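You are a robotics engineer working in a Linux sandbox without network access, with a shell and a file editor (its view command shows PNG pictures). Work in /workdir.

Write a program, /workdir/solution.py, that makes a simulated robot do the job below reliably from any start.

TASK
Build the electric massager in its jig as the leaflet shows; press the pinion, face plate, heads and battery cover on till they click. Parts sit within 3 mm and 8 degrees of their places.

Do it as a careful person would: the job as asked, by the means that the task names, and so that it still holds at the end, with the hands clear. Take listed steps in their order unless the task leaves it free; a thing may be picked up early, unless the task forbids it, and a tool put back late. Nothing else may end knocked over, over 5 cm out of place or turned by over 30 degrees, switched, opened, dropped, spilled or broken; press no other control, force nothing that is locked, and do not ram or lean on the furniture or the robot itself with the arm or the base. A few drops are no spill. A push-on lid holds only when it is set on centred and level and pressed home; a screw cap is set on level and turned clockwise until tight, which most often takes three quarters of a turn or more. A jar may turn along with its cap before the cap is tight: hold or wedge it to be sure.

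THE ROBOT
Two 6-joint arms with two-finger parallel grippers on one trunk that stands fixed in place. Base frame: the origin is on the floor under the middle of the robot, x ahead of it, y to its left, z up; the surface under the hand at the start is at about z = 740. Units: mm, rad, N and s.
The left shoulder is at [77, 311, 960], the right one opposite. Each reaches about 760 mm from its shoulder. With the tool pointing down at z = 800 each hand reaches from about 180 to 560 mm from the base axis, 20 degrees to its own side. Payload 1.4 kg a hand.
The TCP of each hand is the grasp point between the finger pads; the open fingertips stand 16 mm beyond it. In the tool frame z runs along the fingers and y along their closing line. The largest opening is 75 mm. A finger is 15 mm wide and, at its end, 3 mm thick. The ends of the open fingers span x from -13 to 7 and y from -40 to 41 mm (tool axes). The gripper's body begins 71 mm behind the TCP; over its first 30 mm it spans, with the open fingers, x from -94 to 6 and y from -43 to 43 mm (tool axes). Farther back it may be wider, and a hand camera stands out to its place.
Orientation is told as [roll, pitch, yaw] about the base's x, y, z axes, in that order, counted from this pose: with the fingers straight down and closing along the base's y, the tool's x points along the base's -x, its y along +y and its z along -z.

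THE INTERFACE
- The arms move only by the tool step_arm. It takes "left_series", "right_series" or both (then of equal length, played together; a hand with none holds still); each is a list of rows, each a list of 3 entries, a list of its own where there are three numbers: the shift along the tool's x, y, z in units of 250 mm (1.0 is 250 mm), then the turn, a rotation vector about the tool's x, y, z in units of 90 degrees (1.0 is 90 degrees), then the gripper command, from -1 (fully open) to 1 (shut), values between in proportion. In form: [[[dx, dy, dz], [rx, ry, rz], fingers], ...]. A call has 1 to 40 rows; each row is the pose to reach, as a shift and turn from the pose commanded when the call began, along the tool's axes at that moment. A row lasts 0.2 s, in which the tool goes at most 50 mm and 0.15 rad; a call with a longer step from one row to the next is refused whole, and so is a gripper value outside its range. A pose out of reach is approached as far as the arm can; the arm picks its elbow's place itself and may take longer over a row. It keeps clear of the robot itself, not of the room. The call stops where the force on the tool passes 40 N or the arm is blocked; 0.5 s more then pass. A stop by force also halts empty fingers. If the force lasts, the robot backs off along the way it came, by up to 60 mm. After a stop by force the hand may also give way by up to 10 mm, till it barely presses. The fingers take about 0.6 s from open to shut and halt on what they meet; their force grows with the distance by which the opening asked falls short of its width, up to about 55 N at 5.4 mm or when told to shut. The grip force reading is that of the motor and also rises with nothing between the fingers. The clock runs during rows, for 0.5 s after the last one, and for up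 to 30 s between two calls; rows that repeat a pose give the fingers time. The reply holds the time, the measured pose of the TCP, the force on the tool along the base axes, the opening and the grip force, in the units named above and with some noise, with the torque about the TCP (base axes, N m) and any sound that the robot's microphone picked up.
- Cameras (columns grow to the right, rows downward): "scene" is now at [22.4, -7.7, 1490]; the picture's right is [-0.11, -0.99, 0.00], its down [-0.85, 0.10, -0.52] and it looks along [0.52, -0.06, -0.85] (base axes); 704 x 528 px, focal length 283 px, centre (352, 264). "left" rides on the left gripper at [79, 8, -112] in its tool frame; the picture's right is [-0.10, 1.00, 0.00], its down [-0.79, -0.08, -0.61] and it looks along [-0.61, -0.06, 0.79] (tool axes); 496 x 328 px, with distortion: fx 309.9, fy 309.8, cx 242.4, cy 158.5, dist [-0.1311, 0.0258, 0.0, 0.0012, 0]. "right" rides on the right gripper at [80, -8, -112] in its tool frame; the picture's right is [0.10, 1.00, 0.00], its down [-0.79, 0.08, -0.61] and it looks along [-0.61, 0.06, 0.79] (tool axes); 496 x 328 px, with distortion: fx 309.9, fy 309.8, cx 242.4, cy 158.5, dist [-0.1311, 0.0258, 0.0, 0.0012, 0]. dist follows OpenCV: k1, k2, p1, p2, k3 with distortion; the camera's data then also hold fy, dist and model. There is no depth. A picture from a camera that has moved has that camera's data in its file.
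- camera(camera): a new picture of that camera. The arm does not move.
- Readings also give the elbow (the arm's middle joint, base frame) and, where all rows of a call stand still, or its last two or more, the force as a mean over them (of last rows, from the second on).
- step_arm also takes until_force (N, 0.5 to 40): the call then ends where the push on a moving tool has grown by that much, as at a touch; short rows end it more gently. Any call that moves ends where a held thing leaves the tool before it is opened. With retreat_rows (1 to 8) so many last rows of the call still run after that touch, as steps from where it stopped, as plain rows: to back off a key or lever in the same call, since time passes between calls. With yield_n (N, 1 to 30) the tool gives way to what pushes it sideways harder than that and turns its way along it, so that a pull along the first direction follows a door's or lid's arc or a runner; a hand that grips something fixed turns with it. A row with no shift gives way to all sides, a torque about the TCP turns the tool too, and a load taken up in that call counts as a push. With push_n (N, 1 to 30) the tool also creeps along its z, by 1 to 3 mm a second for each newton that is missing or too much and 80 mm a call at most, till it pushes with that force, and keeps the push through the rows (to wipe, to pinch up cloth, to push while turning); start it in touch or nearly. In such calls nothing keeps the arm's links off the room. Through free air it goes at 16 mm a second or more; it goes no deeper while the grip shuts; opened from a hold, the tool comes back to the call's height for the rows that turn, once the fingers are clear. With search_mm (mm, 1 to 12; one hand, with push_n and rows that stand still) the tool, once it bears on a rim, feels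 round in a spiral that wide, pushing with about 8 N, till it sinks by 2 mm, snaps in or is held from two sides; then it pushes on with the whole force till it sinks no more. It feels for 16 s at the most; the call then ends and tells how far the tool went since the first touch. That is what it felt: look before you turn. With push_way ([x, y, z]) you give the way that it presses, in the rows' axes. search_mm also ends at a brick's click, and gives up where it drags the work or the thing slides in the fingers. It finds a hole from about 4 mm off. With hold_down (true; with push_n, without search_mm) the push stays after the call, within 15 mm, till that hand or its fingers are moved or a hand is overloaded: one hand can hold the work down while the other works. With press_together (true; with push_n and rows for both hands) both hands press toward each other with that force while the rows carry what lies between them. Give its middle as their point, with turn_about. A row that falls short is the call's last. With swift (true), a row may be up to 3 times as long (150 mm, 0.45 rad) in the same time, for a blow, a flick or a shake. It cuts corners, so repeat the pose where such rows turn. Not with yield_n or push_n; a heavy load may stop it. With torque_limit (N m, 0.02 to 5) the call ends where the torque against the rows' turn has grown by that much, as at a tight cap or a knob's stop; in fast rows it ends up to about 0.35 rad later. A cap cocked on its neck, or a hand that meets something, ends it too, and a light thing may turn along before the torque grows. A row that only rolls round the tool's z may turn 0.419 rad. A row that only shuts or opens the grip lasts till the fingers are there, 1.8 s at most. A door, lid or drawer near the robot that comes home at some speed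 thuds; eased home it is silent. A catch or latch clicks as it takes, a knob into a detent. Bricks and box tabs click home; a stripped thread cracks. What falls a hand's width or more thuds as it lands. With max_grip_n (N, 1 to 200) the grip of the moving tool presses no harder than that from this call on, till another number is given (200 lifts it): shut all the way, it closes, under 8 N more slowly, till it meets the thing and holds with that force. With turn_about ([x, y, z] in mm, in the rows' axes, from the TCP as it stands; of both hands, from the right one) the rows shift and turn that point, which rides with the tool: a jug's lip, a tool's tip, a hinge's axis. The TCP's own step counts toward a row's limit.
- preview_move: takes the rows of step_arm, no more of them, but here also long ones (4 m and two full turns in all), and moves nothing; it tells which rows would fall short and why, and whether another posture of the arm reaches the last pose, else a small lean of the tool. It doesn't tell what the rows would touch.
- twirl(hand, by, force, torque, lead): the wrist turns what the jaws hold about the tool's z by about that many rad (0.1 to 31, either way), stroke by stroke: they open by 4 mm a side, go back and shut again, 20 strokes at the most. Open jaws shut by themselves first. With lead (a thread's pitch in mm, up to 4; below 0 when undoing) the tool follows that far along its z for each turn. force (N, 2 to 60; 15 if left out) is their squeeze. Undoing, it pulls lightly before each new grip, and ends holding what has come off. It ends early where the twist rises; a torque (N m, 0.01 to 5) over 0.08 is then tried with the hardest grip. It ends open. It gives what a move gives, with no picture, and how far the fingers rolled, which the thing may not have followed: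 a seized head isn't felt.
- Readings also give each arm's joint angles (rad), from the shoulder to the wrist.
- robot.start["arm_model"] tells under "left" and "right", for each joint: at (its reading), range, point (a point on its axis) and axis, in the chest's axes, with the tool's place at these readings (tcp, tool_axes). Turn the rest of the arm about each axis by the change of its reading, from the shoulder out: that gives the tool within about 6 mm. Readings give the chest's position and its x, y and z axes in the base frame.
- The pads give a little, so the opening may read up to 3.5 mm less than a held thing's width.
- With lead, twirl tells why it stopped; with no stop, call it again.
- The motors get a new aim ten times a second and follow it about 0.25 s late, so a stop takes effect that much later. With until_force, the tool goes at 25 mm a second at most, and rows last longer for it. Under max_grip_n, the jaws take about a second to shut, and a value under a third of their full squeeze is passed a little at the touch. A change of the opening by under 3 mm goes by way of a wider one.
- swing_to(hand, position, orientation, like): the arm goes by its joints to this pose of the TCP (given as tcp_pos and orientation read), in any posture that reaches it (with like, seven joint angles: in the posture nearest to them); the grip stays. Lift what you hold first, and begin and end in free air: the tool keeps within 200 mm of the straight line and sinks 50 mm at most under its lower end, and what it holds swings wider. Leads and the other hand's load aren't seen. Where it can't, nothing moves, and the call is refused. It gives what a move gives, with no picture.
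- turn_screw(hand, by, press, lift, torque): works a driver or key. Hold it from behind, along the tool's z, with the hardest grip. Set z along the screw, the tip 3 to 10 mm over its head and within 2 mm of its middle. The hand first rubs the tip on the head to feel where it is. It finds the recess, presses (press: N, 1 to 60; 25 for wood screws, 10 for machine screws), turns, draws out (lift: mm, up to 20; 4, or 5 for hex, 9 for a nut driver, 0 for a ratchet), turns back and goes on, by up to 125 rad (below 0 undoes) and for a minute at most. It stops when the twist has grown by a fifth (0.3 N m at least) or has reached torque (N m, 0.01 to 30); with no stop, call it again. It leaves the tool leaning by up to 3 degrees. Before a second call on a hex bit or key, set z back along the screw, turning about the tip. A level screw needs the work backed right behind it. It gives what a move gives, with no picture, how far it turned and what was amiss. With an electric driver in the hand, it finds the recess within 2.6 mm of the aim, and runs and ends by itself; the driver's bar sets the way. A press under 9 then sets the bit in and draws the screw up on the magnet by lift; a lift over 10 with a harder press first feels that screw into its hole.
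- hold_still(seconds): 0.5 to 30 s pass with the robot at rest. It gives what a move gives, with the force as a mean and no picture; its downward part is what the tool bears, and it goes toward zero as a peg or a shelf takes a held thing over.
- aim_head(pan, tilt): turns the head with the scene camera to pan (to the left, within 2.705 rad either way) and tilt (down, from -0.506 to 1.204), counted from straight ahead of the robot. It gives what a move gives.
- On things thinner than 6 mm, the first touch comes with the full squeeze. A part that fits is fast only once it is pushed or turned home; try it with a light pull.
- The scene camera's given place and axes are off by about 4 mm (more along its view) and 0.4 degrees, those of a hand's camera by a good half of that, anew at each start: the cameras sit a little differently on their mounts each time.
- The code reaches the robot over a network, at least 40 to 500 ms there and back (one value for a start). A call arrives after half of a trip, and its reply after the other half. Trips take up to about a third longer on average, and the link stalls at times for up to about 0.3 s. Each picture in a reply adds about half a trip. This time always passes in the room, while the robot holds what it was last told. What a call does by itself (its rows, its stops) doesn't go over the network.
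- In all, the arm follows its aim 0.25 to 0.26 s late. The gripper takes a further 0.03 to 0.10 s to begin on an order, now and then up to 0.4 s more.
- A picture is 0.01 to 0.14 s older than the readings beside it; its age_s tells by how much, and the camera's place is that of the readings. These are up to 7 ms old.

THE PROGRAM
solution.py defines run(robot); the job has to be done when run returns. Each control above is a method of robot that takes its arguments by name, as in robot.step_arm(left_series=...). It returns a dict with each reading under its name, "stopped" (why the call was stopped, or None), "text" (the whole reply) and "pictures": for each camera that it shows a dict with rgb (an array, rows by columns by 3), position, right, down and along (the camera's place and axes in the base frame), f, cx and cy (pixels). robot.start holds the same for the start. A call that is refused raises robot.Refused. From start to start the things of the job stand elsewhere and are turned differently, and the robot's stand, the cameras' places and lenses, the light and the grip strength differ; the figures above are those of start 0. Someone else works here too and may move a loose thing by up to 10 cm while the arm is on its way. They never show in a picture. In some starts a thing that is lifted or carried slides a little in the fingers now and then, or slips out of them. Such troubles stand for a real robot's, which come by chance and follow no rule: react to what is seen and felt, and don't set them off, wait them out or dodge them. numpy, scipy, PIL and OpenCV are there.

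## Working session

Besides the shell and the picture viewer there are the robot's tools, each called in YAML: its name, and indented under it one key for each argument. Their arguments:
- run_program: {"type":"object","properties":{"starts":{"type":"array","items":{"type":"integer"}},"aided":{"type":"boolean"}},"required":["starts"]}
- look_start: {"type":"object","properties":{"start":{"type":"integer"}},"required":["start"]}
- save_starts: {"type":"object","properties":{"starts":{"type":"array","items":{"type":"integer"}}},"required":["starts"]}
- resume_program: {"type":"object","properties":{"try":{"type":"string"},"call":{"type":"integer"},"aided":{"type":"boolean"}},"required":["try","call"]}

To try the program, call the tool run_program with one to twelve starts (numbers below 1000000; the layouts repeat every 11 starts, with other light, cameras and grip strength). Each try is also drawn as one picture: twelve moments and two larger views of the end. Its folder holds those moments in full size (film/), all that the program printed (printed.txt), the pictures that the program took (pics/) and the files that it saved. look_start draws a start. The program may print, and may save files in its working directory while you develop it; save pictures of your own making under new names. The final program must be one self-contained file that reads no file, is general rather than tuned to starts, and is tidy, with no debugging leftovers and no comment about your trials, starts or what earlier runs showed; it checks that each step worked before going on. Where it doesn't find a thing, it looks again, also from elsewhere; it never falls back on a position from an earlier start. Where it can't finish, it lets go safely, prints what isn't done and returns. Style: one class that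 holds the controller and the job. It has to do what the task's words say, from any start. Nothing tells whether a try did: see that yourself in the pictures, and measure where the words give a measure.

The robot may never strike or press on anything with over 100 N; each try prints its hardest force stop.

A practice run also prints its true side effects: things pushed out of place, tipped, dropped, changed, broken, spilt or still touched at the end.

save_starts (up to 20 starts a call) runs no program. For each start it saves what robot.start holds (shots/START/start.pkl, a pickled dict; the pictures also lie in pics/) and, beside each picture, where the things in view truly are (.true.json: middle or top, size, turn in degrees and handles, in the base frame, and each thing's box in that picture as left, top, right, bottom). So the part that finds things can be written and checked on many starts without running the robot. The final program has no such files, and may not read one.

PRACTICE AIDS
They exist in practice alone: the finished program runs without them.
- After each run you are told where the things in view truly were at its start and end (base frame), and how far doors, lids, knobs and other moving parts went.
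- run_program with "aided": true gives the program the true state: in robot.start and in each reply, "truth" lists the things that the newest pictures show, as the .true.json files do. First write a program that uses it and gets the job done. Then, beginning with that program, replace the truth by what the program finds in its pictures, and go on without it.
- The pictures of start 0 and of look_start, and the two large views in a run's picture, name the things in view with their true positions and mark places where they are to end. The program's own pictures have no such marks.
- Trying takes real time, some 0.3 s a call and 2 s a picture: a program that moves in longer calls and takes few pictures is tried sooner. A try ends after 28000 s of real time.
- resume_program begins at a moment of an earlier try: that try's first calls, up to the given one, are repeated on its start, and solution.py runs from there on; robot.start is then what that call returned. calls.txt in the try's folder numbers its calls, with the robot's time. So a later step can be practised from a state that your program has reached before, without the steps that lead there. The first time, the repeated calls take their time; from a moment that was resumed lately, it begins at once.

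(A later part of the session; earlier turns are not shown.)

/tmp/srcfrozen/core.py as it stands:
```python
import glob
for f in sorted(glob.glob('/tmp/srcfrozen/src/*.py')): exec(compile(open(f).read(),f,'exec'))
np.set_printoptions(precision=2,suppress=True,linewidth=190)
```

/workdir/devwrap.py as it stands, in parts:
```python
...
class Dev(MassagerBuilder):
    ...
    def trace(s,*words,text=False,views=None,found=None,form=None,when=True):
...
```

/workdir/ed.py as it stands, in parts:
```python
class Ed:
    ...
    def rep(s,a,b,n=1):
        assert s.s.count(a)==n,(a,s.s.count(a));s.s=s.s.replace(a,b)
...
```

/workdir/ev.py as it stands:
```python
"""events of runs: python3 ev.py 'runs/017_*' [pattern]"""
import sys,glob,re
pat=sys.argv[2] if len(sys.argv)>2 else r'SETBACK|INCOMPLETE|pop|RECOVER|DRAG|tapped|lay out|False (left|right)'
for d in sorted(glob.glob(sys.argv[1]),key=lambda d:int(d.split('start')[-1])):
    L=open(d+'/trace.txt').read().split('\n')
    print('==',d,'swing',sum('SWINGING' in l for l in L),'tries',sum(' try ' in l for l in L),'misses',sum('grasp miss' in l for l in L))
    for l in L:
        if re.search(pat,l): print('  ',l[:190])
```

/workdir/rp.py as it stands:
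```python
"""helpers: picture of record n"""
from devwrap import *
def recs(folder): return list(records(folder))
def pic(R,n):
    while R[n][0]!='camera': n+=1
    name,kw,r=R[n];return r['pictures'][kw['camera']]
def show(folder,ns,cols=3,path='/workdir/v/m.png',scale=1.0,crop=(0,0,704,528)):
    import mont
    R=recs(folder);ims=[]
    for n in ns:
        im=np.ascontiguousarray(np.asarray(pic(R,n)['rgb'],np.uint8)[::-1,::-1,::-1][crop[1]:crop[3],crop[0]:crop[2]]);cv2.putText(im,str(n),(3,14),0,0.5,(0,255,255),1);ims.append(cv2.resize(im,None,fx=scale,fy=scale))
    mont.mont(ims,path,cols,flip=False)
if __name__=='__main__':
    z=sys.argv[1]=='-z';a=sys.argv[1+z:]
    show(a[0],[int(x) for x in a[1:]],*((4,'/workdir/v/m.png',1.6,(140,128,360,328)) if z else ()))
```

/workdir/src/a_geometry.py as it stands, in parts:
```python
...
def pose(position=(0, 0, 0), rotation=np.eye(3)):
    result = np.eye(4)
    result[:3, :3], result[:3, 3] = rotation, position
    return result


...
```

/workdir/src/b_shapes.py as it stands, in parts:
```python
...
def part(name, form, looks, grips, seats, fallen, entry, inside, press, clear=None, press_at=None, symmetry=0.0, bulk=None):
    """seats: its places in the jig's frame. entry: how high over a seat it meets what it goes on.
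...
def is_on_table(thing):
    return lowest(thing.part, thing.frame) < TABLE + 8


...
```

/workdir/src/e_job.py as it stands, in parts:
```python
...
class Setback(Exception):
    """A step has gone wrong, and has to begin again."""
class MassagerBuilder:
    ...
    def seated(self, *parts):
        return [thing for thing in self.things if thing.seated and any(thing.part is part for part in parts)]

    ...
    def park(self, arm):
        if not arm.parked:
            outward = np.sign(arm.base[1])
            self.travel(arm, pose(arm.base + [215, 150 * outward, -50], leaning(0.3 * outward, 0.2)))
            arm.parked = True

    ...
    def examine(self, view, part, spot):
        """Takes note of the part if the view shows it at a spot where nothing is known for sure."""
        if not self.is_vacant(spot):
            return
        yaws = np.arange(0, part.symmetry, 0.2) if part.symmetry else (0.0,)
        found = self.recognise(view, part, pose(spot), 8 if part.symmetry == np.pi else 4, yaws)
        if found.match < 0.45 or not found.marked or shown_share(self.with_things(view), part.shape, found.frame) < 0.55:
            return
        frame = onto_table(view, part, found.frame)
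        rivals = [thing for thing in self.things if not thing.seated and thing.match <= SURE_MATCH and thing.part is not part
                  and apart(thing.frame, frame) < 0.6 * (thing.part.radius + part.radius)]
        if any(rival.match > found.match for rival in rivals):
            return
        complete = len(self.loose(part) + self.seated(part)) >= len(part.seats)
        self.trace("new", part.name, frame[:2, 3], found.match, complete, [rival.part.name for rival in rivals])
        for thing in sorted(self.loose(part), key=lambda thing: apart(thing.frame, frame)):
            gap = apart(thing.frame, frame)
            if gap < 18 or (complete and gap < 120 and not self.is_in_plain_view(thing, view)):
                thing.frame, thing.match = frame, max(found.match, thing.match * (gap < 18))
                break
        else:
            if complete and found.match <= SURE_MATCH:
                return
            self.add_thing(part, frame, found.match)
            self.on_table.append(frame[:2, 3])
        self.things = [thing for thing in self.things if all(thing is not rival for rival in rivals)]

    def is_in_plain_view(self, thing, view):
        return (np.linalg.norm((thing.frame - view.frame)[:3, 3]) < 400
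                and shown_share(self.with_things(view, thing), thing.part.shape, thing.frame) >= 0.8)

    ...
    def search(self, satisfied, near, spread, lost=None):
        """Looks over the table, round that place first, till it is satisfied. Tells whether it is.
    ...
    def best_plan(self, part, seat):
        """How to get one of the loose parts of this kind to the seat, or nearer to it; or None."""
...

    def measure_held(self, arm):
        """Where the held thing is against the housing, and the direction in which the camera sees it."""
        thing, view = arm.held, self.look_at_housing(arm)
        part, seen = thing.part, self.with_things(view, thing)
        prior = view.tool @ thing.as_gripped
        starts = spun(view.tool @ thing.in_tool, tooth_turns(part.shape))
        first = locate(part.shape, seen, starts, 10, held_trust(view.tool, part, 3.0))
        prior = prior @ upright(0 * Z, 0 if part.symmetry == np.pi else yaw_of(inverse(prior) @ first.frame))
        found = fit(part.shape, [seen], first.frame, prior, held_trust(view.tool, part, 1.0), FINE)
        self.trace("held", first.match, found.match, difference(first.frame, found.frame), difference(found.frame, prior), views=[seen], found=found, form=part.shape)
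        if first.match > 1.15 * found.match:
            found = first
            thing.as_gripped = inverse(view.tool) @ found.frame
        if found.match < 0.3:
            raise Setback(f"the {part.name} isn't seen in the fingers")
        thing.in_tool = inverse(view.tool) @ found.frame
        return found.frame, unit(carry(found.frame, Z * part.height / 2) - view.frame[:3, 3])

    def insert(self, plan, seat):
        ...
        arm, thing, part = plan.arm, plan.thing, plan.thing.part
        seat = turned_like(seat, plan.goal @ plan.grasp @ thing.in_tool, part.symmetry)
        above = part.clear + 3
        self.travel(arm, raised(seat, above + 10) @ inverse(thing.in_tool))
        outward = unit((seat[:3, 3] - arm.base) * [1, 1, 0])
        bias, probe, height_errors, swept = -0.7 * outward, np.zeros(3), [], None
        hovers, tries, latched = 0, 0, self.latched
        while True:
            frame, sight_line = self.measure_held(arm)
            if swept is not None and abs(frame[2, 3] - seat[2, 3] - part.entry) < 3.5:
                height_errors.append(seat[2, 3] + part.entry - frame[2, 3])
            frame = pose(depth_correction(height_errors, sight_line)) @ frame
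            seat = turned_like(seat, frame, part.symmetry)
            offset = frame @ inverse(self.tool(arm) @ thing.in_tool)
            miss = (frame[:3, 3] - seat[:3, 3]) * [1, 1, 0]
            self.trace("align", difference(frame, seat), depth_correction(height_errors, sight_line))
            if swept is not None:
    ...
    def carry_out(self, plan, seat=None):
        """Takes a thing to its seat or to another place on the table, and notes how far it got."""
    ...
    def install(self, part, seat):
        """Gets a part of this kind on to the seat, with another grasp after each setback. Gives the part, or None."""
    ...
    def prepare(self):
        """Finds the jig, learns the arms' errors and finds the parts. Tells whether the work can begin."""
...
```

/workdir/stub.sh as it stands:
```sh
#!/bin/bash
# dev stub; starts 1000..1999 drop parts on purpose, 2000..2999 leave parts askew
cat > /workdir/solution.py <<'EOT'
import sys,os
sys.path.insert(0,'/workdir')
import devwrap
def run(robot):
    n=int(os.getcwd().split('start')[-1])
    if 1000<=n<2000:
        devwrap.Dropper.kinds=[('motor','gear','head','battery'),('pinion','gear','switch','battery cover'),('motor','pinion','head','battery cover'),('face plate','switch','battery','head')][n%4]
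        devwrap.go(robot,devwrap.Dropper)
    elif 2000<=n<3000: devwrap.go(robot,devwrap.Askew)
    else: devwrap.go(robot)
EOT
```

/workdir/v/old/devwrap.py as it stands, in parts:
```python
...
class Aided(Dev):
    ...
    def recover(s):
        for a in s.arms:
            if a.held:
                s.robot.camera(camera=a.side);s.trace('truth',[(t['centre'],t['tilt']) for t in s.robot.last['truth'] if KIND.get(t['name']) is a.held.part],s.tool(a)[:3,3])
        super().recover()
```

```bash
cd /workdir; python3 - <<'EOF'
from ed import Ed
with Ed('e_job.py') as e:
    e.rep('''            if gap < 18 or (complete and gap < 120 and not self.is_in_plain_view(thing, view)):
                thing.frame, thing.match = frame, max(found.match, thing.match * (gap < 18))
''','''            if gap < max(18, 1.6 * part.radius) or (complete and gap < 120 and not self.is_in_plain_view(thing, view)):
                thing.frame, thing.match = frame, found.match
''')
    e.rep('''    def measure_held(self, arm):
''','''    def measure_held(self, arm, least_match):
''')
    e.rep('''        if found.match < 0.3:
            raise Setback(f"the {part.name} isn't seen in the fingers")''','''        if found.match < least_match:
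            raise Setback(f"the {part.name} isn't seen in the fingers")''')
    e.rep('''self.measure_held(arm)''','''self.measure_held(arm, 0.3 if tries < 2 else 0.37)''')
EOF
sed -n '/PLAN switch True/,/rests at/p' runs/033_start94/trace.txt | grep -vE "SWINGING|sight|urged|held" | cut -c1-110 | tail -32;  sed -n '/PLAN battery cover True/,$p' runs/033_start94/trace.txt | grep -E "align|try|lowered|PLAN" | cut -c1-110 | tail -25
```

```text
273 t631 pressed [-1.9 -2.3 3.1] [1.4 -0.70 6.1] 4 
274 t631 align [-3.4 -1.1 5.0 -0.24 0.59 0.12] [0.08 -1.3 0.94] 
275 t632 try [1.4 0.48 0.00] [0.00 0.00 0.00] 
276 t637 lowered [4.1 1.8 6.0] [-1.3 -0.60 3.7] 
278 t639 pressed [6.2 1.3 5.5] [-0.30 0.10 5.2] 4 
279 t639 align [5.5 1.3 5.3 0.12 -0.78 -0.11] [0.04 -0.92 0.67] 
280 t640 try [-0.40 0.41 0.00] [0.00 0.00 0.00] 
281 t645 lowered [1.7 1.7 5.4] [0.90 -0.80 4.0] 
283 t647 pressed [1.8 0.52 4.7] [0.00 -0.60 5.9] 4 
284 t647 align [1.0 0.81 5.0 0.18 -0.42 0.10] [0.05 -0.93 0.68] 
285 t648 try [-0.99 0.10 0.00] [0.11 -2.0 0.00] 
286 t652 lowered [2.3 -1.0 5.7] [1.1 -1.5 4.5] 
288 t655 pressed [1.9 -1.7 4.8] [-1.6 -0.80 5.8] 4 
289 t655 align [1.3 -2.2 5.1 0.17 -0.25 0.10] [0.04 -0.80 0.59] 
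290 t656 try [-1.8 0.26 0.00] [-0.11 2.0 0.00] 
291 t660 lowered [0.89 3.0 5.3] [0.50 -0.10 2.7] 
293 t663 pressed [1.8 3.1 4.1] [-1.8 -0.40 5.7] 4 
294 t663 align [1.1 3.1 5.0 0.00 -0.73 -0.04] [0.05 -0.93 0.68] 
295 t664 try [-1.7 0.03 0.00] [-1.1 -0.06 0.00] 
296 t668 lowered [0.01 1.4 5.5] [-0.10 -0.80 4.4] 
298 t671 pressed [1.2 1.4 4.3] [-1.2 0.10 5.6] 4 
299 t671 align [0.41 2.0 4.9 0.30 -0.72 0.22] [0.05 -0.95 0.70] 
300 t672 try [-1.6 -0.75 0.00] [1.1 0.06 0.00] 
301 t676 lowered [-0.86 -0.05 5.3] [2.8 0.00 3.5] 
303 t679 pressed [-0.98 -0.39 4.5] [-1.2 0.00 3.5] 4 
304 t679 align [-1.3 -0.66 4.9 0.03 0.25 0.22] [0.06 -0.97 0.71] 
305 t680 try [-0.12 -0.10 0.00] [0.00 0.00 0.00] 
306 t684 lowered [0.58 -0.55 1.4] [-1.3 -0.70 1.6] 
307 t685 home [0.75 -0.51 1.3] [-2.7 -1.2 2.7] 
308 t686 pressed [0.97 -2.2 0.66] [1.2 0.50 5.9] 4 
308 t686 release 2.3 
312 t691 rests at [-0.17 -0.50 0.96 -0.41 0.07 -0.32] 0.70 
350 t770 align [-2.3 -0.63 22.2 0.10 0.10 -0.26] [0.00 0.00 0.00] 
352 t774 align [-0.42 0.80 24.4 -0.11 0.47 -0.08] [0.00 0.00 0.00] 
352 t774 try [-0.65 -0.26 0.00] [0.00 0.00 0.00] 
353 t780 lowered [-0.48 0.55 5.4] [-2.5 -1.3 2.1] 
359 t787 align [-1.4 1.1 5.0 0.29 -0.64 0.11] [-0.04 0.69 -0.67] 
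360 t788 try [0.33 -0.51 0.00] [0.00 0.00 0.00] 
361 t794 lowered [1.9 -0.58 5.9] [3.5 0.20 4.7] 
367 t801 align [0.58 -3.3 3.9 5.8 0.38 -0.80] [0.03 -0.45 0.42] 
368 t803 try [-0.01 1.6 0.00] [0.00 0.00 0.00] 
369 t810 lowered [2.0 2.3 6.5] [0.30 0.20 5.0] 
376 t818 align [0.11 -1.2 4.0 -3.0 0.06 -0.29] [0.10 -1.4 1.5] 
377 t819 try [0.12 2.5 0.00] [0.15 -2.0 0.00] 
378 t826 lowered [0.92 1.0 7.1] [-2.3 -1.2 5.5] 
385 t834 align [-0.04 -2.3 4.6 -3.7 0.05 -0.12] [0.14 -1.9 1.9] 
386 t835 try [0.38 2.7 0.00] [-0.15 2.0 0.00] 
387 t842 lowered [1.9 5.3 27.7] [0.90 -2.1 11.9] 
388 t842 align [1.3 4.8 29.4 0.24 -0.25 -0.18] [0.14 -2.1 1.9] 
389 t843 try [-0.50 1.1 0.00] [-1.1 -0.07 0.00] 
390 t848 lowered [0.47 2.3 28.9] [0.40 -2.2 12.6] 
391 t848 align [-0.37 2.5 29.2 0.55 -0.61 -0.27] [0.13 -2.1 1.9] 
392 t850 try [-0.93 -0.50 0.00] [1.1 0.07 0.00] 
393 t856 lowered [1.6 0.37 10.0] [4.5 0.10 6.8] 
394 t856 align [0.40 1.1 7.5 0.36 0.24 -0.31] [0.12 -1.7 1.5] 
395 t857 try [-0.52 -1.1 0.00] [0.00 0.00 0.00] 
396 t863 lowered [-0.20 -0.72 6.9] [1.3 -0.20 5.6] 
```

```bash
cd /workdir; grep -n "def depth_correction" -A12 src/*.py; python3 rp.py -z runs/033_start94 $(sed -n '/PLAN switch True/,/rests at/p' runs/033_start94/trace.txt | grep " held " | awk '{printf "%s ", $1}' | cut -d' ' -f2-9)
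```

```text
src/b_shapes.py:262:def depth_correction(height_errors, sight_line):
src/b_shapes.py-263-    """The shift of a held part that makes up for the errors in its height, as they were felt on
src/b_shapes.py-264-    landing. The camera is least sure of its distance, so they are put down mostly to that."""
src/b_shapes.py-265-    if not height_errors:
src/b_shapes.py-266-        return np.zeros(3)
src/b_shapes.py-267-    error = np.median(height_errors)
src/b_shapes.py-268-    along = np.clip(error * sight_line[2] / (sight_line[2] ** 2 + 0.12), -4, 4)
src/b_shapes.py-269-    return along * sight_line * [1, 1, 0] + error * Z
src/b_shapes.py-270-
src/b_shapes.py-271-
src/b_shapes.py-272-# ---------------------------------------------------------------- the parts
src/b_shapes.py-273-
src/b_shapes.py-274-TABLE = 740.0
```

View /workdir/v/m.png

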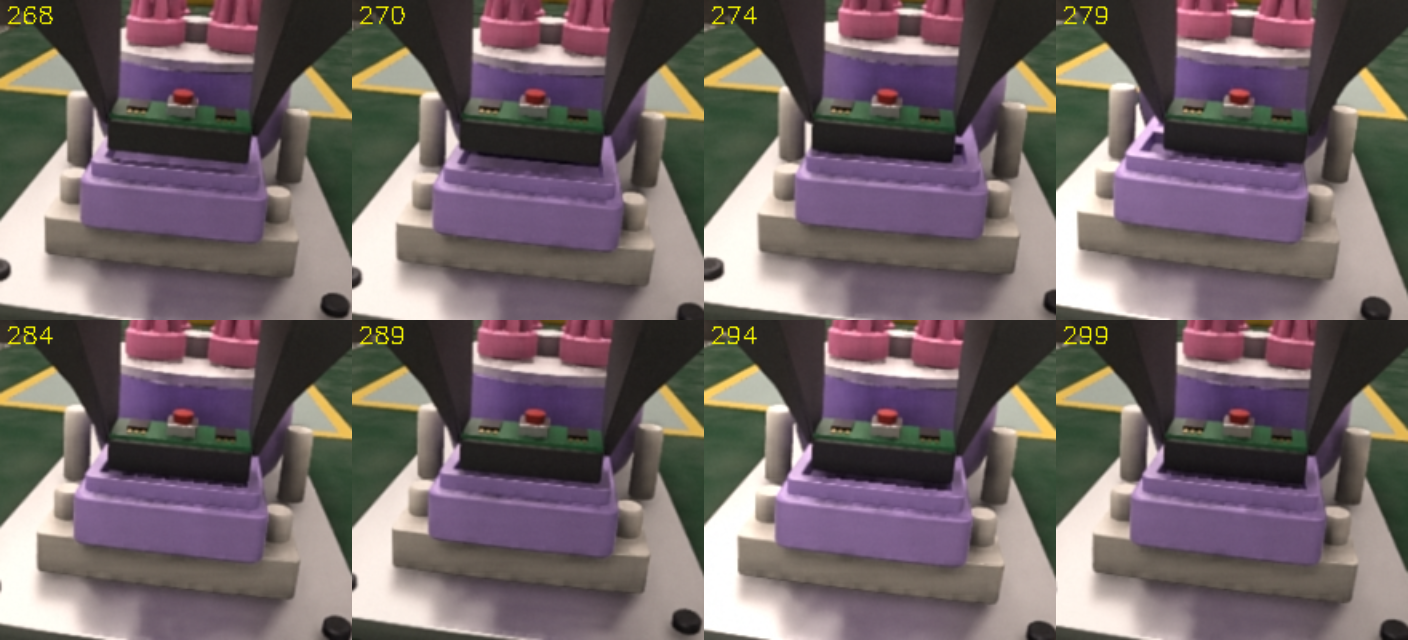

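```bash
cd /workdir; cat >> devwrap.py <<'EOF'
class Pocket(Dev):
    """switch and battery only, again and again, first lowered off their seats"""
    mode=None
    def lower(s,arm,goal,off_seat,most_force):
        mode,s.mode=s.mode,None
        if mode is None: return super().lower(arm,goal,off_seat,most_force)
        goal=pose(np.cross(goal[:3,1],Z)*s.rng.choice([-2.2,2.2]))@goal;s.trace('ASKEW',arm.held.part.name,mode)
        if mode=='jiggle': return super().lower(arm,goal,off_seat,most_force)
        s.jiggle=lambda arm:None;super().lower(arm,goal,off_seat,most_force);del s.jiggle
    def build(s):
        s.rng=np.random.default_rng(1);s.prepare()
        for k in range(5):
            for part in (SWITCH,BATTERY):
                s.mode='force' if k in (1,3) else 'jiggle';t=s.install(part,s.jig@part.seats[0]);s.trace('DONE',part.name,bool(t))
                if not t: return
            for part in (BATTERY,SWITCH):
                t=s.seated(part)[0];t.seated=False;t.reseats=t.relays=0;s.tried=[]
                for _ in range(4):
                    try:
                        if not is_on_table(t): s.carry_out(s.best_plan(part,s.jig@part.seats[0]))
                    except Setback as e: s.trace('SETBACK',e);s.recover()
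        for arm in s.arms: s.park(arm)
EOF
sed -i 's/    elif 2000<=n<3000: devwrap.go(robot,devwrap.Askew)/&\n    elif 3000<=n<4000: devwrap.go(robot,devwrap.Pocket)/' stub.sh; ./stub.sh; python3 -c "import devwrap; print([n%11 for n in (3003,3007,3001,3002)])"; python3 build.py /tmp/x.py && python3 -m pyflakes /tmp/x.py 2>&1 | head; rm -rf v/src_035; cp -r src v/src_035
```

```text
[0, 4, 9, 10]
2227 lines; longest 130
python3.13: No module named pyflakes
```

run_program:
  starts: [3003,3007,3001,3002,102,107,108,109,110,111,112,113]

```text
start 3003: the program ran to its end; ended at 1259 s after 626 calls; force stops 0; side effects: none; picture: runs/035_start3003/film.png
truly, at the start (base frame, mm): small motor middle [628.0, 167.0, 760.0], turned -177.0 degrees; nylon gear middle [495.0, 313.0, 753.0], turned 103.0 degrees; nylon gear middle [556.0, 179.0, 753.0], turned 162.0 degrees; nylon gear middle [383.0, 51.0, 753.0], turned 90.0 degrees; nylon gear middle [503.0, 389.0, 753.0], turned -75.0 degrees; battery pack middle [462.0, 242.0, 749.0], turned 163.0 degrees; switch module middle [430.0, 409.0, 749.0], turned 44.0 degrees; face plate middle [581.0, -172.0, 749.0], turned -36.0 degrees; massage head middle [546.0, -290.0, 752.0], turned 109.0 degrees; massage head middle [330.0, -326.0, 752.0], turned 51.0 degrees; massage head middle [354.0, -263.0, 752.0], turned 100.0 degrees; massage head middle [602.0, -304.0, 752.0], turned -68.0 degrees; battery cover middle [413.0, -169.0, 751.0], turned -2.0 degrees; massager housing middle [540.0, -14.0, 775.0], turned -90.0 degrees
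truly, at the end (base frame, mm): small motor middle [628.0, 167.0, 760.0], turned -177.0 degrees; nylon gear middle [495.0, 313.0, 753.0], turned 103.0 degrees; nylon gear middle [556.0, 179.0, 753.0], turned 162.0 degrees; nylon gear middle [383.0, 51.0, 753.0], turned 90.0 degrees; nylon gear middle [503.0, 389.0, 753.0], turned -75.0 degrees; battery pack middle [446.0, -295.0, 749.0], turned -69.0 degrees; switch module middle [407.0, -45.0, 749.0], turned 91.0 degrees; face plate middle [581.0, -172.0, 749.0], turned -36.0 degrees; massage head middle [546.0, -290.0, 752.0], turned 109.0 degrees; massage head middle [330.0, -326.0, 752.0], turned 51.0 degrees; massage head middle [354.0, -263.0, 752.0], turned 100.0 degrees; massage head middle [602.0, -304.0, 752.0], turned -68.0 degrees; battery cover middle [413.0, -169.0, 751.0], turned -2.0 degrees
calls 626 real 1711 cpu 98

start 3007: the program ran to its end; ended at 1135 s after 449 calls; force stops 0; side effects: none; picture: runs/035_start3007/film.png
truly, at the start (base frame, mm): small motor middle [661.0, 34.0, 760.0], turned 110.0 degrees; nylon gear middle [526.0, -151.0, 753.0], turned 8.0 degrees; nylon gear middle [539.0, 29.0, 753.0], turned 129.0 degrees; nylon gear middle [301.0, -253.0, 753.0], turned 154.0 degrees; nylon gear middle [451.0, 124.0, 753.0], turned -122.0 degrees; battery pack middle [353.0, -26.0, 749.0], turned -113.0 degrees; switch module middle [678.0, -50.0, 749.0], turned -155.0 degrees; brass pinion middle [354.0, -242.0, 746.0], turned -124.0 degrees; face plate middle [520.0, -546.0, 749.0], turned 175.0 degrees; massage head middle [440.0, -162.0, 752.0], turned -147.0 degrees; massage head middle [383.0, -194.0, 752.0], turned -61.0 degrees; massage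 head middle [584.0, -346.0, 752.0], turned -75.0 degrees; massage head middle [360.0, -631.0, 752.0], turned -20.0 degrees; battery cover middle [546.0, -659.0, 751.0], turned 122.0 degrees; massager housing middle [440.0, -314.0, 775.0], turned -90.0 degrees; scrap tray middle [410.0, 635.0, 760.0], turned -90.0 degrees
truly, at the end (base frame, mm): small motor middle [661.0, 34.0, 760.0], turned 110.0 degrees; nylon gear middle [526.0, -151.0, 753.0], turned 8.0 degrees; nylon gear middle [539.0, 29.0, 753.0], turned 129.0 degrees; nylon gear middle [301.0, -253.0, 753.0], turned 154.0 degrees; nylon gear middle [451.0, 124.0, 753.0], turned -122.0 degrees; battery pack middle [409.0, -46.0, 749.0], turned 90.0 degrees; switch module middle [394.0, -540.0, 749.0], turned 110.0 degrees; brass pinion middle [354.0, -242.0, 746.0], turned -124.0 degrees; face plate middle [520.0, -546.0, 749.0], turned 175.0 degrees; massage head middle [440.0, -162.0, 752.0], turned -147.0 degrees; massage head middle [383.0, -194.0, 752.0], turned -61.0 degrees; massage head middle [584.0, -346.0, 752.0], turned -75.0 degrees; massage head middle [360.0, -631.0, 752.0], turned -20.0 degrees; battery cover middle [546.0, -659.0, 751.0], turned 122.0 degrees; massager housing middle [440.0, -315.0, 775.0], turned -90.0 degrees; scrap tray middle [410.0, 635.0, 760.0], turned -90.0 degrees
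calls 449 real 1436 cpu 93

start 3001: the program ran to its end; ended at 937 s after 407 calls; force stops 0; side effects: none; picture: runs/035_start3001/film.png
truly, at the start (base frame, mm): small motor middle [483.0, 294.0, 760.0], turned 92.0 degrees; nylon gear middle [557.0, 368.0, 753.0], turned 163.0 degrees; nylon gear middle [295.0, 186.0, 753.0], turned -8.0 degrees; nylon gear middle [434.0, 351.0, 753.0], turned 157.0 degrees; nylon gear middle [352.0, 270.0, 753.0], turned 120.0 degrees; battery pack middle [287.0, 116.0, 749.0], turned -1.0 degrees; switch module middle [302.0, 428.0, 749.0], turned -28.0 degrees; brass pinion middle [408.0, 198.0, 746.0], turned -176.0 degrees; face plate middle [551.0, -83.0, 749.0], turned 174.0 degrees; massage head middle [360.0, 124.0, 752.0], turned 118.0 degrees; massage head middle [324.0, 42.0, 752.0], turned -30.0 degrees; massage head middle [572.0, 148.0, 752.0], turned 173.0 degrees; massage head middle [562.0, -183.0, 752.0], turned 162.0 degrees; battery cover middle [569.0, -296.0, 751.0], turned -75.0 degrees; massager housing middle [490.0, 86.0, 775.0], turned -90.0 degrees
truly, at the end (base frame, mm): small motor middle [483.0, 294.0, 760.0], turned 92.0 degrees; nylon gear middle [557.0, 368.0, 753.0], turned 163.0 degrees; nylon gear middle [295.0, 186.0, 753.0], turned -8.0 degrees; nylon gear middle [434.0, 351.0, 753.0], turned 157.0 degrees; nylon gear middle [352.0, 270.0, 753.0], turned 120.0 degrees; battery pack middle [355.0, -38.0, 749.0], turned -90.0 degrees; switch module middle [491.0, 377.0, 749.0], turned 90.0 degrees; brass pinion middle [408.0, 198.0, 746.0], turned -176.0 degrees; face plate middle [551.0, -83.0, 749.0], turned 174.0 degrees; massage head middle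 [360.0, 124.0, 752.0], turned 118.0 degrees; massage head middle [324.0, 42.0, 752.0], turned -30.0 degrees; massage head middle [572.0, 148.0, 752.0], turned 173.0 degrees; massage head middle [562.0, -183.0, 752.0], turned 162.0 degrees; battery cover middle [569.0, -296.0, 751.0], turned -75.0 degrees; massager housing middle [490.0, 87.0, 775.0], turned -90.0 degrees
calls 407 real 1192 cpu 76

start 3002: the program ran to its end; ended at 921 s after 428 calls; force stops 0; side effects: none; picture: runs/035_start3002/film.png
truly, at the start (base frame, mm): small motor middle [303.0, 247.0, 760.0], turned 115.0 degrees; nylon gear middle [584.0, 251.0, 753.0], turned -109.0 degrees; nylon gear middle [675.0, 473.0, 753.0], turned 14.0 degrees; nylon gear middle [334.0, 313.0, 753.0], turned -177.0 degrees; nylon gear middle [523.0, 301.0, 753.0], turned -131.0 degrees; battery pack middle [583.0, 141.0, 749.0], turned 178.0 degrees; switch module middle [404.0, 394.0, 749.0], turned -150.0 degrees; brass pinion middle [579.0, 350.0, 746.0], turned -142.0 degrees; face plate middle [497.0, -78.0, 749.0], turned -175.0 degrees; massage head middle [375.0, 188.0, 752.0], turned -137.0 degrees; massage head middle [396.0, -48.0, 752.0], turned -164.0 degrees; massage head middle [428.0, 205.0, 752.0], turned 114.0 degrees; massage head middle [404.0, -241.0, 752.0], turned -167.0 degrees; battery cover middle [474.0, -220.0, 751.0], turned 13.0 degrees; massager housing middle [490.0, 86.0, 775.0], turned -90.0 degrees
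truly, at the end (base frame, mm): small motor middle [303.0, 247.0, 760.0], turned 115.0 degrees; nylon gear middle [584.0, 251.0, 753.0], turned -109.0 degrees; nylon gear middle [675.0, 473.0, 753.0], turned 14.0 degrees; nylon gear middle [334.0, 313.0, 753.0], turned -177.0 degrees; nylon gear middle [523.0, 301.0, 753.0], turned -131.0 degrees; battery pack middle [492.0, 415.0, 749.0], turned -90.0 degrees; switch module middle [333.0, 55.0, 749.0], turned 90.0 degrees; face plate middle [497.0, -78.0, 749.0], turned -175.0 degrees; massage head middle [375.0, 188.0, 752.0], turned -137.0 degrees; massage head middle [396.0, -48.0, 752.0], turned -164.0 degrees; massage head middle [428.0, 205.0, 752.0], turned 114.0 degrees; massage head middle [404.0, -241.0, 752.0], turned -167.0 degrees; battery cover middle [474.0, -220.0, 751.0], turned 13.0 degrees; massager housing middle [490.0, 85.0, 775.0], turned -90.0 degrees
calls 428 real 1170 cpu 72

start 102: the program ran to its end; ended at 783 s after 337 calls; force stops 0; side effects: none; picture: runs/035_start102/film.png
truly, at the start (base frame, mm): small motor middle [393.0, 194.0, 760.0], turned -154.0 degrees; nylon gear middle [637.0, 159.0, 753.0], turned -103.0 degrees; nylon gear middle [626.0, 246.0, 753.0], turned 131.0 degrees; nylon gear middle [476.0, 73.0, 753.0], turned 165.0 degrees; nylon gear middle [469.0, 14.0, 753.0], turned 57.0 degrees; battery pack middle [449.0, 195.0, 749.0], turned 27.0 degrees; switch module middle [703.0, 248.0, 749.0], turned -164.0 degrees; face plate middle [770.0, -197.0, 749.0], turned 94.0 degrees; massage head middle [475.0, -51.0, 752.0], turned 20.0 degrees; massage head middle [395.0, -30.0, 752.0], turned 123.0 degrees; massage head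 middle [553.0, -319.0, 752.0], turned -111.0 degrees; massage head middle [499.0, -106.0, 752.0], turned 72.0 degrees; battery cover middle [473.0, -313.0, 751.0], turned -63.0 degrees; massager housing middle [590.0, -14.0, 775.0], turned -90.0 degrees
truly, at the end (base frame, mm): battery pack middle [590.0, -53.0, 787.0], turned 90.0 degrees; switch module middle [590.0, -76.0, 787.0], turned 90.0 degrees; face plate middle [590.0, 13.0, 806.0], turned 91.0 degrees; massage head middle [572.0, -5.0, 818.0], turned 34.0 degrees; massage head middle [608.0, -5.0, 818.0], turned -156.0 degrees; massage head middle [572.0, 31.0, 818.0], turned -169.0 degrees; massage head middle [608.0, 31.0, 818.0], turned 162.0 degrees; battery cover middle [590.0, -64.0, 789.0], turned -90.0 degrees
The massager is built.
calls 337 real 1162 cpu 91

start 107: the program ran to its end; ended at 742 s after 328 calls; force stops 0; side effects: none; picture: runs/035_start107/film.png
truly, at the start (base frame, mm): small motor middle [339.0, 141.0, 760.0], turned 173.0 degrees; nylon gear middle [367.0, 283.0, 753.0], turned 111.0 degrees; nylon gear middle [459.0, 206.0, 753.0], turned -37.0 degrees; nylon gear middle [454.0, 116.0, 753.0], turned -1.0 degrees; nylon gear middle [652.0, 97.0, 753.0], turned 83.0 degrees; switch module middle [540.0, 232.0, 749.0], turned 44.0 degrees; brass pinion middle [453.0, -60.0, 746.0], turned 170.0 degrees; face plate middle [601.0, -199.0, 749.0], turned -102.0 degrees; massage head middle [672.0, -72.0, 752.0], turned 72.0 degrees; massage head middle [408.0, -307.0, 752.0], turned -95.0 degrees; massage head middle [632.0, -3.0, 752.0], turned -174.0 degrees; massage head middle [393.0, 136.0, 752.0], turned -121.0 degrees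; battery cover middle [384.0, -140.0, 751.0], turned -135.0 degrees; massager housing middle [540.0, 36.0, 775.0], turned -90.0 degrees
truly, at the end (base frame, mm): battery pack middle [540.0, -2.0, 787.0], turned -91.0 degrees; switch module middle [540.0, -24.0, 787.0], turned 90.0 degrees; face plate middle [540.0, 64.0, 806.0], turned -92.0 degrees; massage head middle [522.0, 47.0, 818.0], turned 92.0 degrees; massage head middle [558.0, 46.0, 818.0], turned -66.0 degrees; massage head middle [522.0, 82.0, 818.0], turned 157.0 degrees; massage head middle [558.0, 82.0, 818.0], turned -62.0 degrees; battery cover middle [540.0, -13.0, 789.0], turned -90.0 degrees
The massager is built.
calls 328 real 1123 cpu 69

start 108: the program ran to its end; ended at 730 s after 319 calls; force stops 0; side effects: none; picture: runs/035_start108/film.png
truly, at the start (base frame, mm): small motor middle [483.0, 294.0, 760.0], turned 92.0 degrees; nylon gear middle [557.0, 368.0, 753.0], turned 163.0 degrees; nylon gear middle [295.0, 185.0, 753.0], turned -8.0 degrees; nylon gear middle [434.0, 351.0, 753.0], turned 157.0 degrees; nylon gear middle [352.0, 270.0, 753.0], turned 120.0 degrees; battery pack middle [287.0, 116.0, 749.0], turned -1.0 degrees; switch module middle [302.0, 428.0, 749.0], turned -28.0 degrees; brass pinion middle [408.0, 198.0, 746.0], turned -176.0 degrees; face plate middle [551.0, -83.0, 749.0], turned 174.0 degrees; massage head middle [360.0, 124.0, 752.0], turned 118.0 degrees; massage head middle [324.0, 42.0, 752.0], turned -30.0 degrees; massage head middle [572.0, 148.0, 752.0], turned 173.0 degrees; massage head middle [562.0, -183.0, 752.0], turned 162.0 degrees; battery cover middle [569.0, -296.0, 751.0], turned -75.0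 degrees; massager housing middle [490.0, 86.0, 775.0], turned -90.0 degrees
truly, at the end (base frame, mm): battery pack middle [489.0, 50.0, 787.0], turned 89.0 degrees; face plate middle [490.0, 115.0, 806.0], turned 180.0 degrees; massage head middle [508.0, 97.0, 818.0], turned 87.0 degrees; massage head middle [509.0, 133.0, 818.0], turned 40.0 degrees; massage head middle [473.0, 133.0, 818.0], turned 132.0 degrees; massage head middle [472.0, 98.0, 818.0], turned 152.0 degrees; battery cover middle [490.0, 38.0, 789.0], turned 90.0 degrees; massager housing middle [490.0, 87.0, 775.0], turned -90.0 degrees
The massager is built.
calls 319 real 1073 cpu 91

start 109: the program ran to its end; ended at 766 s after 345 calls; force stops 0; side effects: none; picture: runs/035_start109/film.png
truly, at the start (base frame, mm): small motor middle [303.0, 247.0, 760.0], turned 115.0 degrees; nylon gear middle [584.0, 251.0, 753.0], turned -109.0 degrees; nylon gear middle [675.0, 473.0, 753.0], turned 14.0 degrees; nylon gear middle [334.0, 313.0, 753.0], turned -177.0 degrees; nylon gear middle [523.0, 301.0, 753.0], turned -131.0 degrees; battery pack middle [583.0, 141.0, 749.0], turned 178.0 degrees; switch module middle [404.0, 394.0, 749.0], turned -150.0 degrees; brass pinion middle [579.0, 350.0, 746.0], turned -142.0 degrees; face plate middle [497.0, -78.0, 749.0], turned -175.0 degrees; massage head middle [375.0, 188.0, 752.0], turned -137.0 degrees; massage head middle [396.0, -48.0, 752.0], turned -164.0 degrees; massage head middle [428.0, 205.0, 752.0], turned 114.0 degrees; massage head middle [404.0, -241.0, 752.0], turned -167.0 degrees; battery cover middle [474.0, -220.0, 751.0], turned 13.0 degrees; massager housing middle [490.0, 86.0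, 775.0], turned -90.0 degrees
truly, at the end (base frame, mm): battery pack middle [490.0, 49.0, 787.0], turned 90.0 degrees; switch module middle [490.0, 26.0, 787.0], turned 89.0 degrees; face plate middle [491.0, 115.0, 806.0], turned 179.0 degrees; massage head middle [509.0, 97.0, 818.0], turned -106.0 degrees; massage head middle [510.0, 133.0, 818.0], turned -74.0 degrees; massage head middle [474.0, 133.0, 818.0], turned 164.0 degrees; massage head middle [473.0, 98.0, 818.0], turned -118.0 degrees; battery cover middle [490.0, 38.0, 789.0], turned 89.0 degrees; massager housing middle [491.0, 87.0, 775.0], turned -91.0 degrees
The massager is built.
calls 345 real 1155 cpu 76

start 110: the program ran to its end; ended at 812 s after 365 calls; force stops 0; side effects: none; picture: runs/035_start110/film.png
truly, at the start (base frame, mm): small motor middle [628.0, 167.0, 760.0], turned -177.0 degrees; nylon gear middle [495.0, 313.0, 753.0], turned 103.0 degrees; nylon gear middle [556.0, 179.0, 753.0], turned 162.0 degrees; nylon gear middle [383.0, 51.0, 753.0], turned 90.0 degrees; nylon gear middle [503.0, 389.0, 753.0], turned -75.0 degrees; battery pack middle [462.0, 242.0, 749.0], turned 163.0 degrees; switch module middle [430.0, 409.0, 749.0], turned 44.0 degrees; brass pinion middle [632.0, 309.0, 746.0], turned -24.0 degrees; face plate middle [581.0, -172.0, 749.0], turned -36.0 degrees; massage head middle [546.0, -290.0, 752.0], turned 109.0 degrees; massage head middle [330.0, -326.0, 752.0], turned 51.0 degrees; massage head middle [354.0, -263.0, 752.0], turned 100.0 degrees; massage head middle [602.0, -304.0, 752.0], turned -68.0 degrees; battery cover middle [413.0, -169.0, 751.0], turned -2.0 degrees
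truly, at the end (base frame, mm): battery pack middle [540.0, -51.0, 787.0], turned 89.0 degrees; face plate middle [541.0, 15.0, 806.0], turned 0.0 degrees; massage head middle [559.0, 33.0, 818.0], turned 118.0 degrees; massage head middle [523.0, -2.0, 818.0], turned 41.0 degrees; massage head middle [558.0, -3.0, 818.0], turned 81.0 degrees; massage head middle [523.0, 33.0, 818.0], turned -108.0 degrees; battery cover middle [540.0, -62.0, 789.0], turned 89.0 degrees
The massager is built.
calls 365 real 1210 cpu 65

start 111: the program ran to its end; ended at 714 s after 315 calls; force stops 0; side effects: none; picture: runs/035_start111/film.png
truly, at the start (base frame, mm): small motor middle [406.0, -184.0, 760.0], turned 175.0 degrees; nylon gear middle [456.0, -37.0, 753.0], turned -66.0 degrees; nylon gear middle [701.0, 357.0, 753.0], turned -75.0 degrees; nylon gear middle [560.0, -174.0, 753.0], turned -28.0 degrees; nylon gear middle [554.0, 330.0, 753.0], turned -123.0 degrees; battery pack middle [619.0, 259.0, 749.0], turned 28.0 degrees; switch module middle [455.0, 57.0, 749.0], turned 99.0 degrees; brass pinion middle [648.0, -20.0, 746.0], turned -29.0 degrees; face plate middle [687.0, -243.0, 749.0], turned 80.0 degrees; massage head middle [435.0, -111.0, 752.0], turned -164.0 degrees; massage head middle [398.0, 38.0, 752.0], turned 78.0 degrees; massage head middle [500.0, -127.0, 752.0], turned -148.0 degrees; massage head middle [469.0, -239.0, 752.0], turned -167.0 degrees; battery cover middle [503.0, -360.0, 751.0], turned -51.0 degrees; massager housing middle [540.0, -14.0, 775.0], turned -90.0 degrees
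truly, at the end (base frame, mm): battery pack middle [540.0, -50.0, 787.0], turned 89.0 degrees; switch module middle [540.0, -73.0, 787.0], turned 90.0 degrees; face plate middle [540.0, 16.0, 806.0], turned 89.0 degrees; massage head middle [558.0, 34.0, 818.0], turned 105.0 degrees; massage head middle [558.0, -2.0, 818.0], turned 102.0 degrees; massage head middle [522.0, 34.0, 819.0], turned 124.0 degrees; massage head middle [522.0, -2.0, 818.0], turned -50.0 degrees; battery cover middle [540.0, -61.0, 789.0], turned 90.0 degrees
The massager is built.
calls 315 real 1061 cpu 75

start 112: the program ran to its end; ended at 842 s after 389 calls; force stops 0; side effects: none; picture: runs/035_start112/film.png
truly, at the start (base frame, mm): small motor middle [524.0, 222.0, 760.0], turned -76.0 degrees; nylon gear middle [736.0, 376.0, 753.0], turned 104.0 degrees; nylon gear middle [587.0, 309.0, 753.0], turned 170.0 degrees; nylon gear middle [385.0, 62.0, 753.0], turned -16.0 degrees; nylon gear middle [441.0, 270.0, 753.0], turned -8.0 degrees; battery pack middle [509.0, -53.0, 749.0], turned -65.0 degrees; brass pinion middle [699.0, 185.0, 746.0], turned -21.0 degrees; face plate middle [650.0, -95.0, 749.0], turned 134.0 degrees; massage head middle [382.0, -15.0, 752.0], turned -8.0 degrees; massage head middle [546.0, -152.0, 752.0], turned 136.0 degrees; massage head middle [479.0, -120.0, 752.0], turned 33.0 degrees; massage head middle [464.0, 4.0, 752.0], turned 166.0 degrees; battery cover middle [496.0, -286.0, 751.0], turned 23.0 degrees; massager housing middle [590.0, 86.0, 775.0], turned -90.0 degrees
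truly, at the end (base frame, mm): battery pack middle [591.0, 47.0, 787.0], turned -90.0 degrees; switch module middle [590.0, 24.0, 787.0], turned 90.0 degrees; face plate middle [590.0, 113.0, 806.0], turned 0.0 degrees; massage head middle [608.0, 95.0, 818.0], turned 113.0 degrees; massage head middle [572.0, 95.0, 818.0], turned 147.0 degrees; massage head middle [572.0, 131.0, 818.0], turned 64.0 degrees; massage head middle [608.0, 131.0, 818.0], turned 169.0 degrees; battery cover middle [590.0, 36.0, 789.0], turned 90.0 degrees
The massager is built.
calls 389 real 1270 cpu 76

start 113: the program ran to its end; ended at 938 s after 385 calls; force stops 0; side effects: none; picture: runs/035_start113/film.png
truly, at the start (base frame, mm): small motor middle [393.0, 194.0, 760.0], turned -154.0 degrees; nylon gear middle [637.0, 159.0, 753.0], turned -103.0 degrees; nylon gear middle [626.0, 246.0, 753.0], turned 131.0 degrees; nylon gear middle [476.0, 73.0, 753.0], turned 165.0 degrees; nylon gear middle [469.0, 14.0, 753.0], turned 57.0 degrees; battery pack middle [449.0, 195.0, 749.0], turned 27.0 degrees; switch module middle [703.0, 248.0, 749.0], turned -164.0 degrees; face plate middle [770.0, -198.0, 749.0], turned 93.0 degrees; massage head middle [475.0, -51.0, 752.0], turned 20.0 degrees; massage head middle [395.0, -31.0, 752.0], turned 123.0 degrees; massage head middle [553.0, -319.0, 752.0], turned -111.0 degrees; massage head middle [499.0, -107.0, 752.0], turned 72.0 degrees; battery cover middle [473.0, -313.0, 751.0], turned -63.0 degrees
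truly, at the end (base frame, mm): battery pack middle [591.0, -53.0, 787.0], turned 90.0 degrees; switch module middle [590.0, -76.0, 787.0], turned 90.0 degrees; face plate middle [590.0, 13.0, 806.0], turned 90.0 degrees; massage head middle [608.0, -5.0, 818.0], turned 72.0 degrees; massage head middle [608.0, 31.0, 818.0], turned 105.0 degrees; massage head middle [572.0, -5.0, 818.0], turned -130.0 degrees; massage head middle [572.0, 31.0, 818.0], turned 83.0 degrees; battery cover middle [590.0, -64.0, 789.0], turned -90.0 degrees
The massager is built.
calls 385 real 1335 cpu 94
```

```bash
cd /workdir; python3 ev.py 'runs/035_start???' 'SETBACK|INCOMPLETE|pop|RECOVER|DRAG|FALLEN|found 1[0-3]' | cut -c1-150; cat > an32.py <<'EOF'
import sys,glob,re
for d in sorted(glob.glob(sys.argv[1])):
    print(d);seq=[]
    for l in open(d+'/trace.txt'):
        m=re.search(r'ASKEW (\w+) (\w+)',l)
        if m: seq=[m[1][:3],m[2][0].upper()]
        m=re.search(r'(lowered|home|jiggled|pressed) \[(.*?)\]',l)
        if m: seq.append(m[1][0]+'%.0f'%float(m[2].split()[2]))
        if 'SETBACK' in l: print('   ',l.strip()[:80])
        m=re.search(r'rests at \[(.*)\] (\S+)',l)
        if m:
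            v=[float(x) for x in m[1].split()];print('  ',l.split()[0],' '.join(seq[:6]+(['..']+seq[-4:] if len(seq)>10 else seq[6:])),'=> z%.1f tilt %.0f %.0f'%(v[2],v[3],v[4]),m[2]);seq=['   re']
EOF
python3 an32.py 'runs/035_start3???'
```

```text
== runs/035_start102 swing 8 tries 14 misses 23
   150 t341 DRAG right [-99.0 -14.0 0.00] 55.0 0.97 
   181 t426 SETBACK the head isn't where it was 
== runs/035_start107 swing 2 tries 16 misses 20
== runs/035_start108 swing 2 tries 15 misses 19
== runs/035_start109 swing 0 tries 16 misses 23
== runs/035_start110 swing 8 tries 17 misses 22
    92 t224 SETBACK the gear isn't where it was 
== runs/035_start111 swing 3 tries 14 misses 22
== runs/035_start112 swing 2 tries 14 misses 28
   355 t767 HEARD pop 
== runs/035_start113 swing 1 tries 14 misses 33
    51 t150 INCOMPLETE stopped in row 13 (left hand): the held thing left the tool; the commanded pose is now the measured one 0.00  | heard: thud / s
    51 t150 SETBACK the motor slipped out 
    51 t150 RECOVER motor 0.00 22.2 [447.7 132.9 903.8] 
    58 t163 FALLEN motor [388.5 183.1 751.7] [-0.97 -0.24 0.01] 
   185 t459 DRAG right [-99.0 -14.3 0.00] 55.0 1.0 
runs/035_start3001
   76 swi J l4 p4 l1 h1 p0 => z0.3 tilt -0 -1 0.69
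   108 bat J l1 h1 p0 => z1.1 tilt -1 0 0.77
   151 swi F l0 p-1 => z0.9 tilt -0 -0 0.77
    153 t384 SETBACK the battery isn't where it was
   172 bat F l1 h1 j1 p1 => z0.8 tilt -1 1 0.72
   223 swi J l4 p3 l1 h1 p0 => z0.7 tilt -0 -0 0.69
   240 bat J l1 p0 => z1.3 tilt -1 -0 0.74
   291 swi F l3 h2 j2 p-1 => z0.8 tilt -0 -1 0.70
   309 bat F l4 p-0 => z0.9 tilt -1 -0 0.71
   356 swi J l4 j0 p-0 => z0.4 tilt -0 -1 0.74
   378 bat J l5 p4 l1 h1 j1 p1 => z1.2 tilt -0 -0 0.76
runs/035_start3002
   64 swi J l4 h-1 p-1 => z0.7 tilt 0 -0 0.74
   103 bat J l5 p5 l5 p4 .. l2 h1 j1 p1 => z1.1 tilt -0 0 0.68
   149 swi F l-0 p-2 => z0.5 tilt 0 -0 0.74
   168 bat F l1 h1 j1 p1 => z1.0 tilt 0 0 0.74
   222 swi J l5 p4 l1 h1 j1 p0 => z1.0 tilt 0 -0 0.74
   245 bat J l5 p5 l1 h1 j1 p1 => z0.9 tilt 0 0 0.86
   289 swi F l5 p4 => z4.9 tilt -19 -0 0.64
   323    re l1 h1 p0 => z0.5 tilt 0 -1 0.72
   339 bat F l1 p0 => z0.9 tilt 0 -0 0.72
   382 swi J l1 p-0 => z0.6 tilt 0 0 0.71
   400 bat J l1 h1 p0 => z1.0 tilt -0 -0 0.78
runs/035_start3003
   87 swi J l4 j-1 p-2 => z1.0 tilt 0 -0 0.66
   120 bat J l3 h3 j2 p2 l2 h2 j1 p0 => z0.8 tilt 0 0 0.84
   172 swi F l4 p4 => z4.7 tilt 0 -1 0.58
    180 t413 SETBACK the switch slipped out
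   243    re l4 p3 l6 p6 l2 h2 j1 p1 => z0.5 tilt 0 0 0.69
   264 bat F l6 p5 => z0.1 tilt -1 0 0.70
   326 swi J l5 p5 l5 h1 p0 => z0.5 tilt -0 -1 0.68
   355 bat J l4 p4 l2 h2 j2 p1 => z0.2 tilt -1 0 0.68
   409 swi F l5 p5 => z5.4 tilt -0 -6 0.66
   443    re l4 p0 => z0.9 tilt -0 -1 0.67
   463 bat F l5 p4 => z4.9 tilt -1 -0 0.62
   506    re l1 p-1 => z-0.1 tilt -1 -0 0.70
   567 swi J l4 p-0 => z0.4 tilt -0 -1 0.69
   586 bat J l2 h1 p-0 => z0.0 tilt -1 -0 0.73
runs/035_start3007
    45 t159 SETBACK the switch isn't where it was
   81 swi J l4 p-1 => z0.5 tilt 0 -0 0.77
   104 bat J l5 p5 l1 p0 => z1.0 tilt 0 0 0.85
   148 swi F l4 j3 p-0 => z0.8 tilt -0 -0 0.79
   167 bat F l5 p5 => z4.0 tilt -17 1 0.82
   199    re l1 p0 => z1.5 tilt 0 0 0.73
   243 swi J l4 p0 => z0.5 tilt -0 -0 0.80
   261 bat J l1 p0 => z1.0 tilt 0 -0 0.86
   306 swi F l4 p3 => z7.9 tilt -2 -0 0.68
   333    re l1 p0 => z0.7 tilt -0 -1 0.80
   353 bat F l1 p1 => z1.0 tilt -0 0 0.84
   400 swi J l4 p-0 => z0.6 tilt 0 -1 0.79
   420 bat J l4 h1 p1 => z1.5 tilt 0 -0 0.74
```

```bash
cd /workdir; for r in 035_start112 034_start101 033_start90; do grep -B7 -A1 "HEARD pop" runs/$r/trace.txt | grep -v SWING | cut -c1-130; grep "PLAN battery " runs/$r/trace.txt | grep -v cover | cut -c1-140; done; sed -n '352,358p' runs/035_start112/calls.txt | cut -c1-200;  python3 rp.py runs/035_start112 347 350 357
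```

```text
350 t759 held 0.72 0.70 [-0.64 0.02 0.27 0.04 -0.08 -0.12] [-0.30 0.22 0.41 -0.02 -0.28 -0.18] 
350 t759 align [0.72 1.8 8.7 -0.08 -0.21 -0.06] [0.00 0.00 0.00] 
350 t759 try [-0.63 0.30 0.00] [0.00 0.00 0.00] 
351 t763 lowered [1.1 -0.35 2.9] [0.60 0.30 1.9] 
352 t764 urged [1.4 -0.45 -0.28] [-0.90 0.30 1.1] 
353 t765 pressed [1.2 0.72 -1.0] [2.4 -1.1 8.2] 4 
353 t765 release 2.3 
355 t767 HEARD pop 
357 t770 rests at [1.6 0.08 -0.90 0.36 -0.23 0.95] 0.85 
325 t696 PLAN battery False right 18 [25.0 25.0] False [13.2 14.4] 1.1 [505.3 -55.9] [390.0 -0.01] [0.00 0.00] 
338 t728 PLAN battery True left 18 [35.0 35.0] 318 [15.0 2.0] 0.84 [389.1 -0.33] [589.2 45.2] [0.00 0.00] 
340 t794 align [-1.9 -2.1 16.4 0.16 0.32 1.0] [0.00 0.00 0.00] 
342 t798 held 0.70 0.70 [-0.44 0.09 0.17 0.12 0.14 0.12] [-0.20 0.02 -0.12 -0.01 -0.01 0.01] 
342 t798 align [-0.71 1.7 6.7 0.07 0.21 -0.18] [0.00 0.00 0.00] 
342 t798 try [-0.63 0.30 0.00] [0.00 0.00 0.00] 
343 t803 lowered [-0.02 0.46 0.26] [0.60 0.60 1.4] 
344 t804 pressed [-0.03 1.2 -0.64] [0.20 -0.20 6.7] 4 
344 t804 release 2.3 
346 t807 HEARD pop 
348 t810 rests at [1.0 0.38 0.02 -0.16 -0.29 -0.33] 0.90 
317 t732 PLAN battery False right 18 [25.0 25.0] False [13.9 14.4] 1.1 [506.4 -54.3] [390.0 -0.00] [0.00 0.00] 
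332 t770 PLAN battery True left 18 [35.0 35.0] 380 [15.0 2.0] 0.81 [390.4 0.51] [590.6 47.2] [0.00 0.00] 
344 t799 align [0.03 2.7 7.9 0.05 -0.15 -0.56] [0.00 0.00 0.00] 
346 t803 held 0.69 0.68 [0.71 -0.02 -0.25 0.01 -0.25 -0.04] [0.52 0.01 0.38 0.07 -0.08 -0.20] 
346 t803 align [0.44 1.4 7.5 0.24 -0.31 0.40] [0.00 0.00 0.00] 
346 t803 try [-0.63 0.30 0.00] [0.00 0.00 0.00] 
347 t808 lowered [-0.40 -0.10 0.48] [1.1 -0.40 1.3] 
348 t809 pressed [-0.30 0.38 -0.50] [0.60 0.00 6.6] 4 
348 t809 release 2.3 
350 t811 HEARD pop 
352 t814 rests at [0.96 0.52 0.22 -0.09 -0.06 -0.29] 0.88 
321 t735 PLAN battery False right 18 [25.0 25.0] False [13.4 14.4] 1.1 [505.7 -52.0] [390.0 -0.00] [0.00 0.00] 
334 t770 PLAN battery True left 18 [35.0 35.0] 378 [15.0 2.0] 0.81 [388.9 -0.38] [587.7 50.1] [0.00 0.00] 
352 763.9 s step_arm
353 765.0 s step_arm
354 766.1 s step_arm
355 767.3 s step_arm
356 769.9 s step_arm
357 770.0 s camera
358 774.0 s step_arm
```

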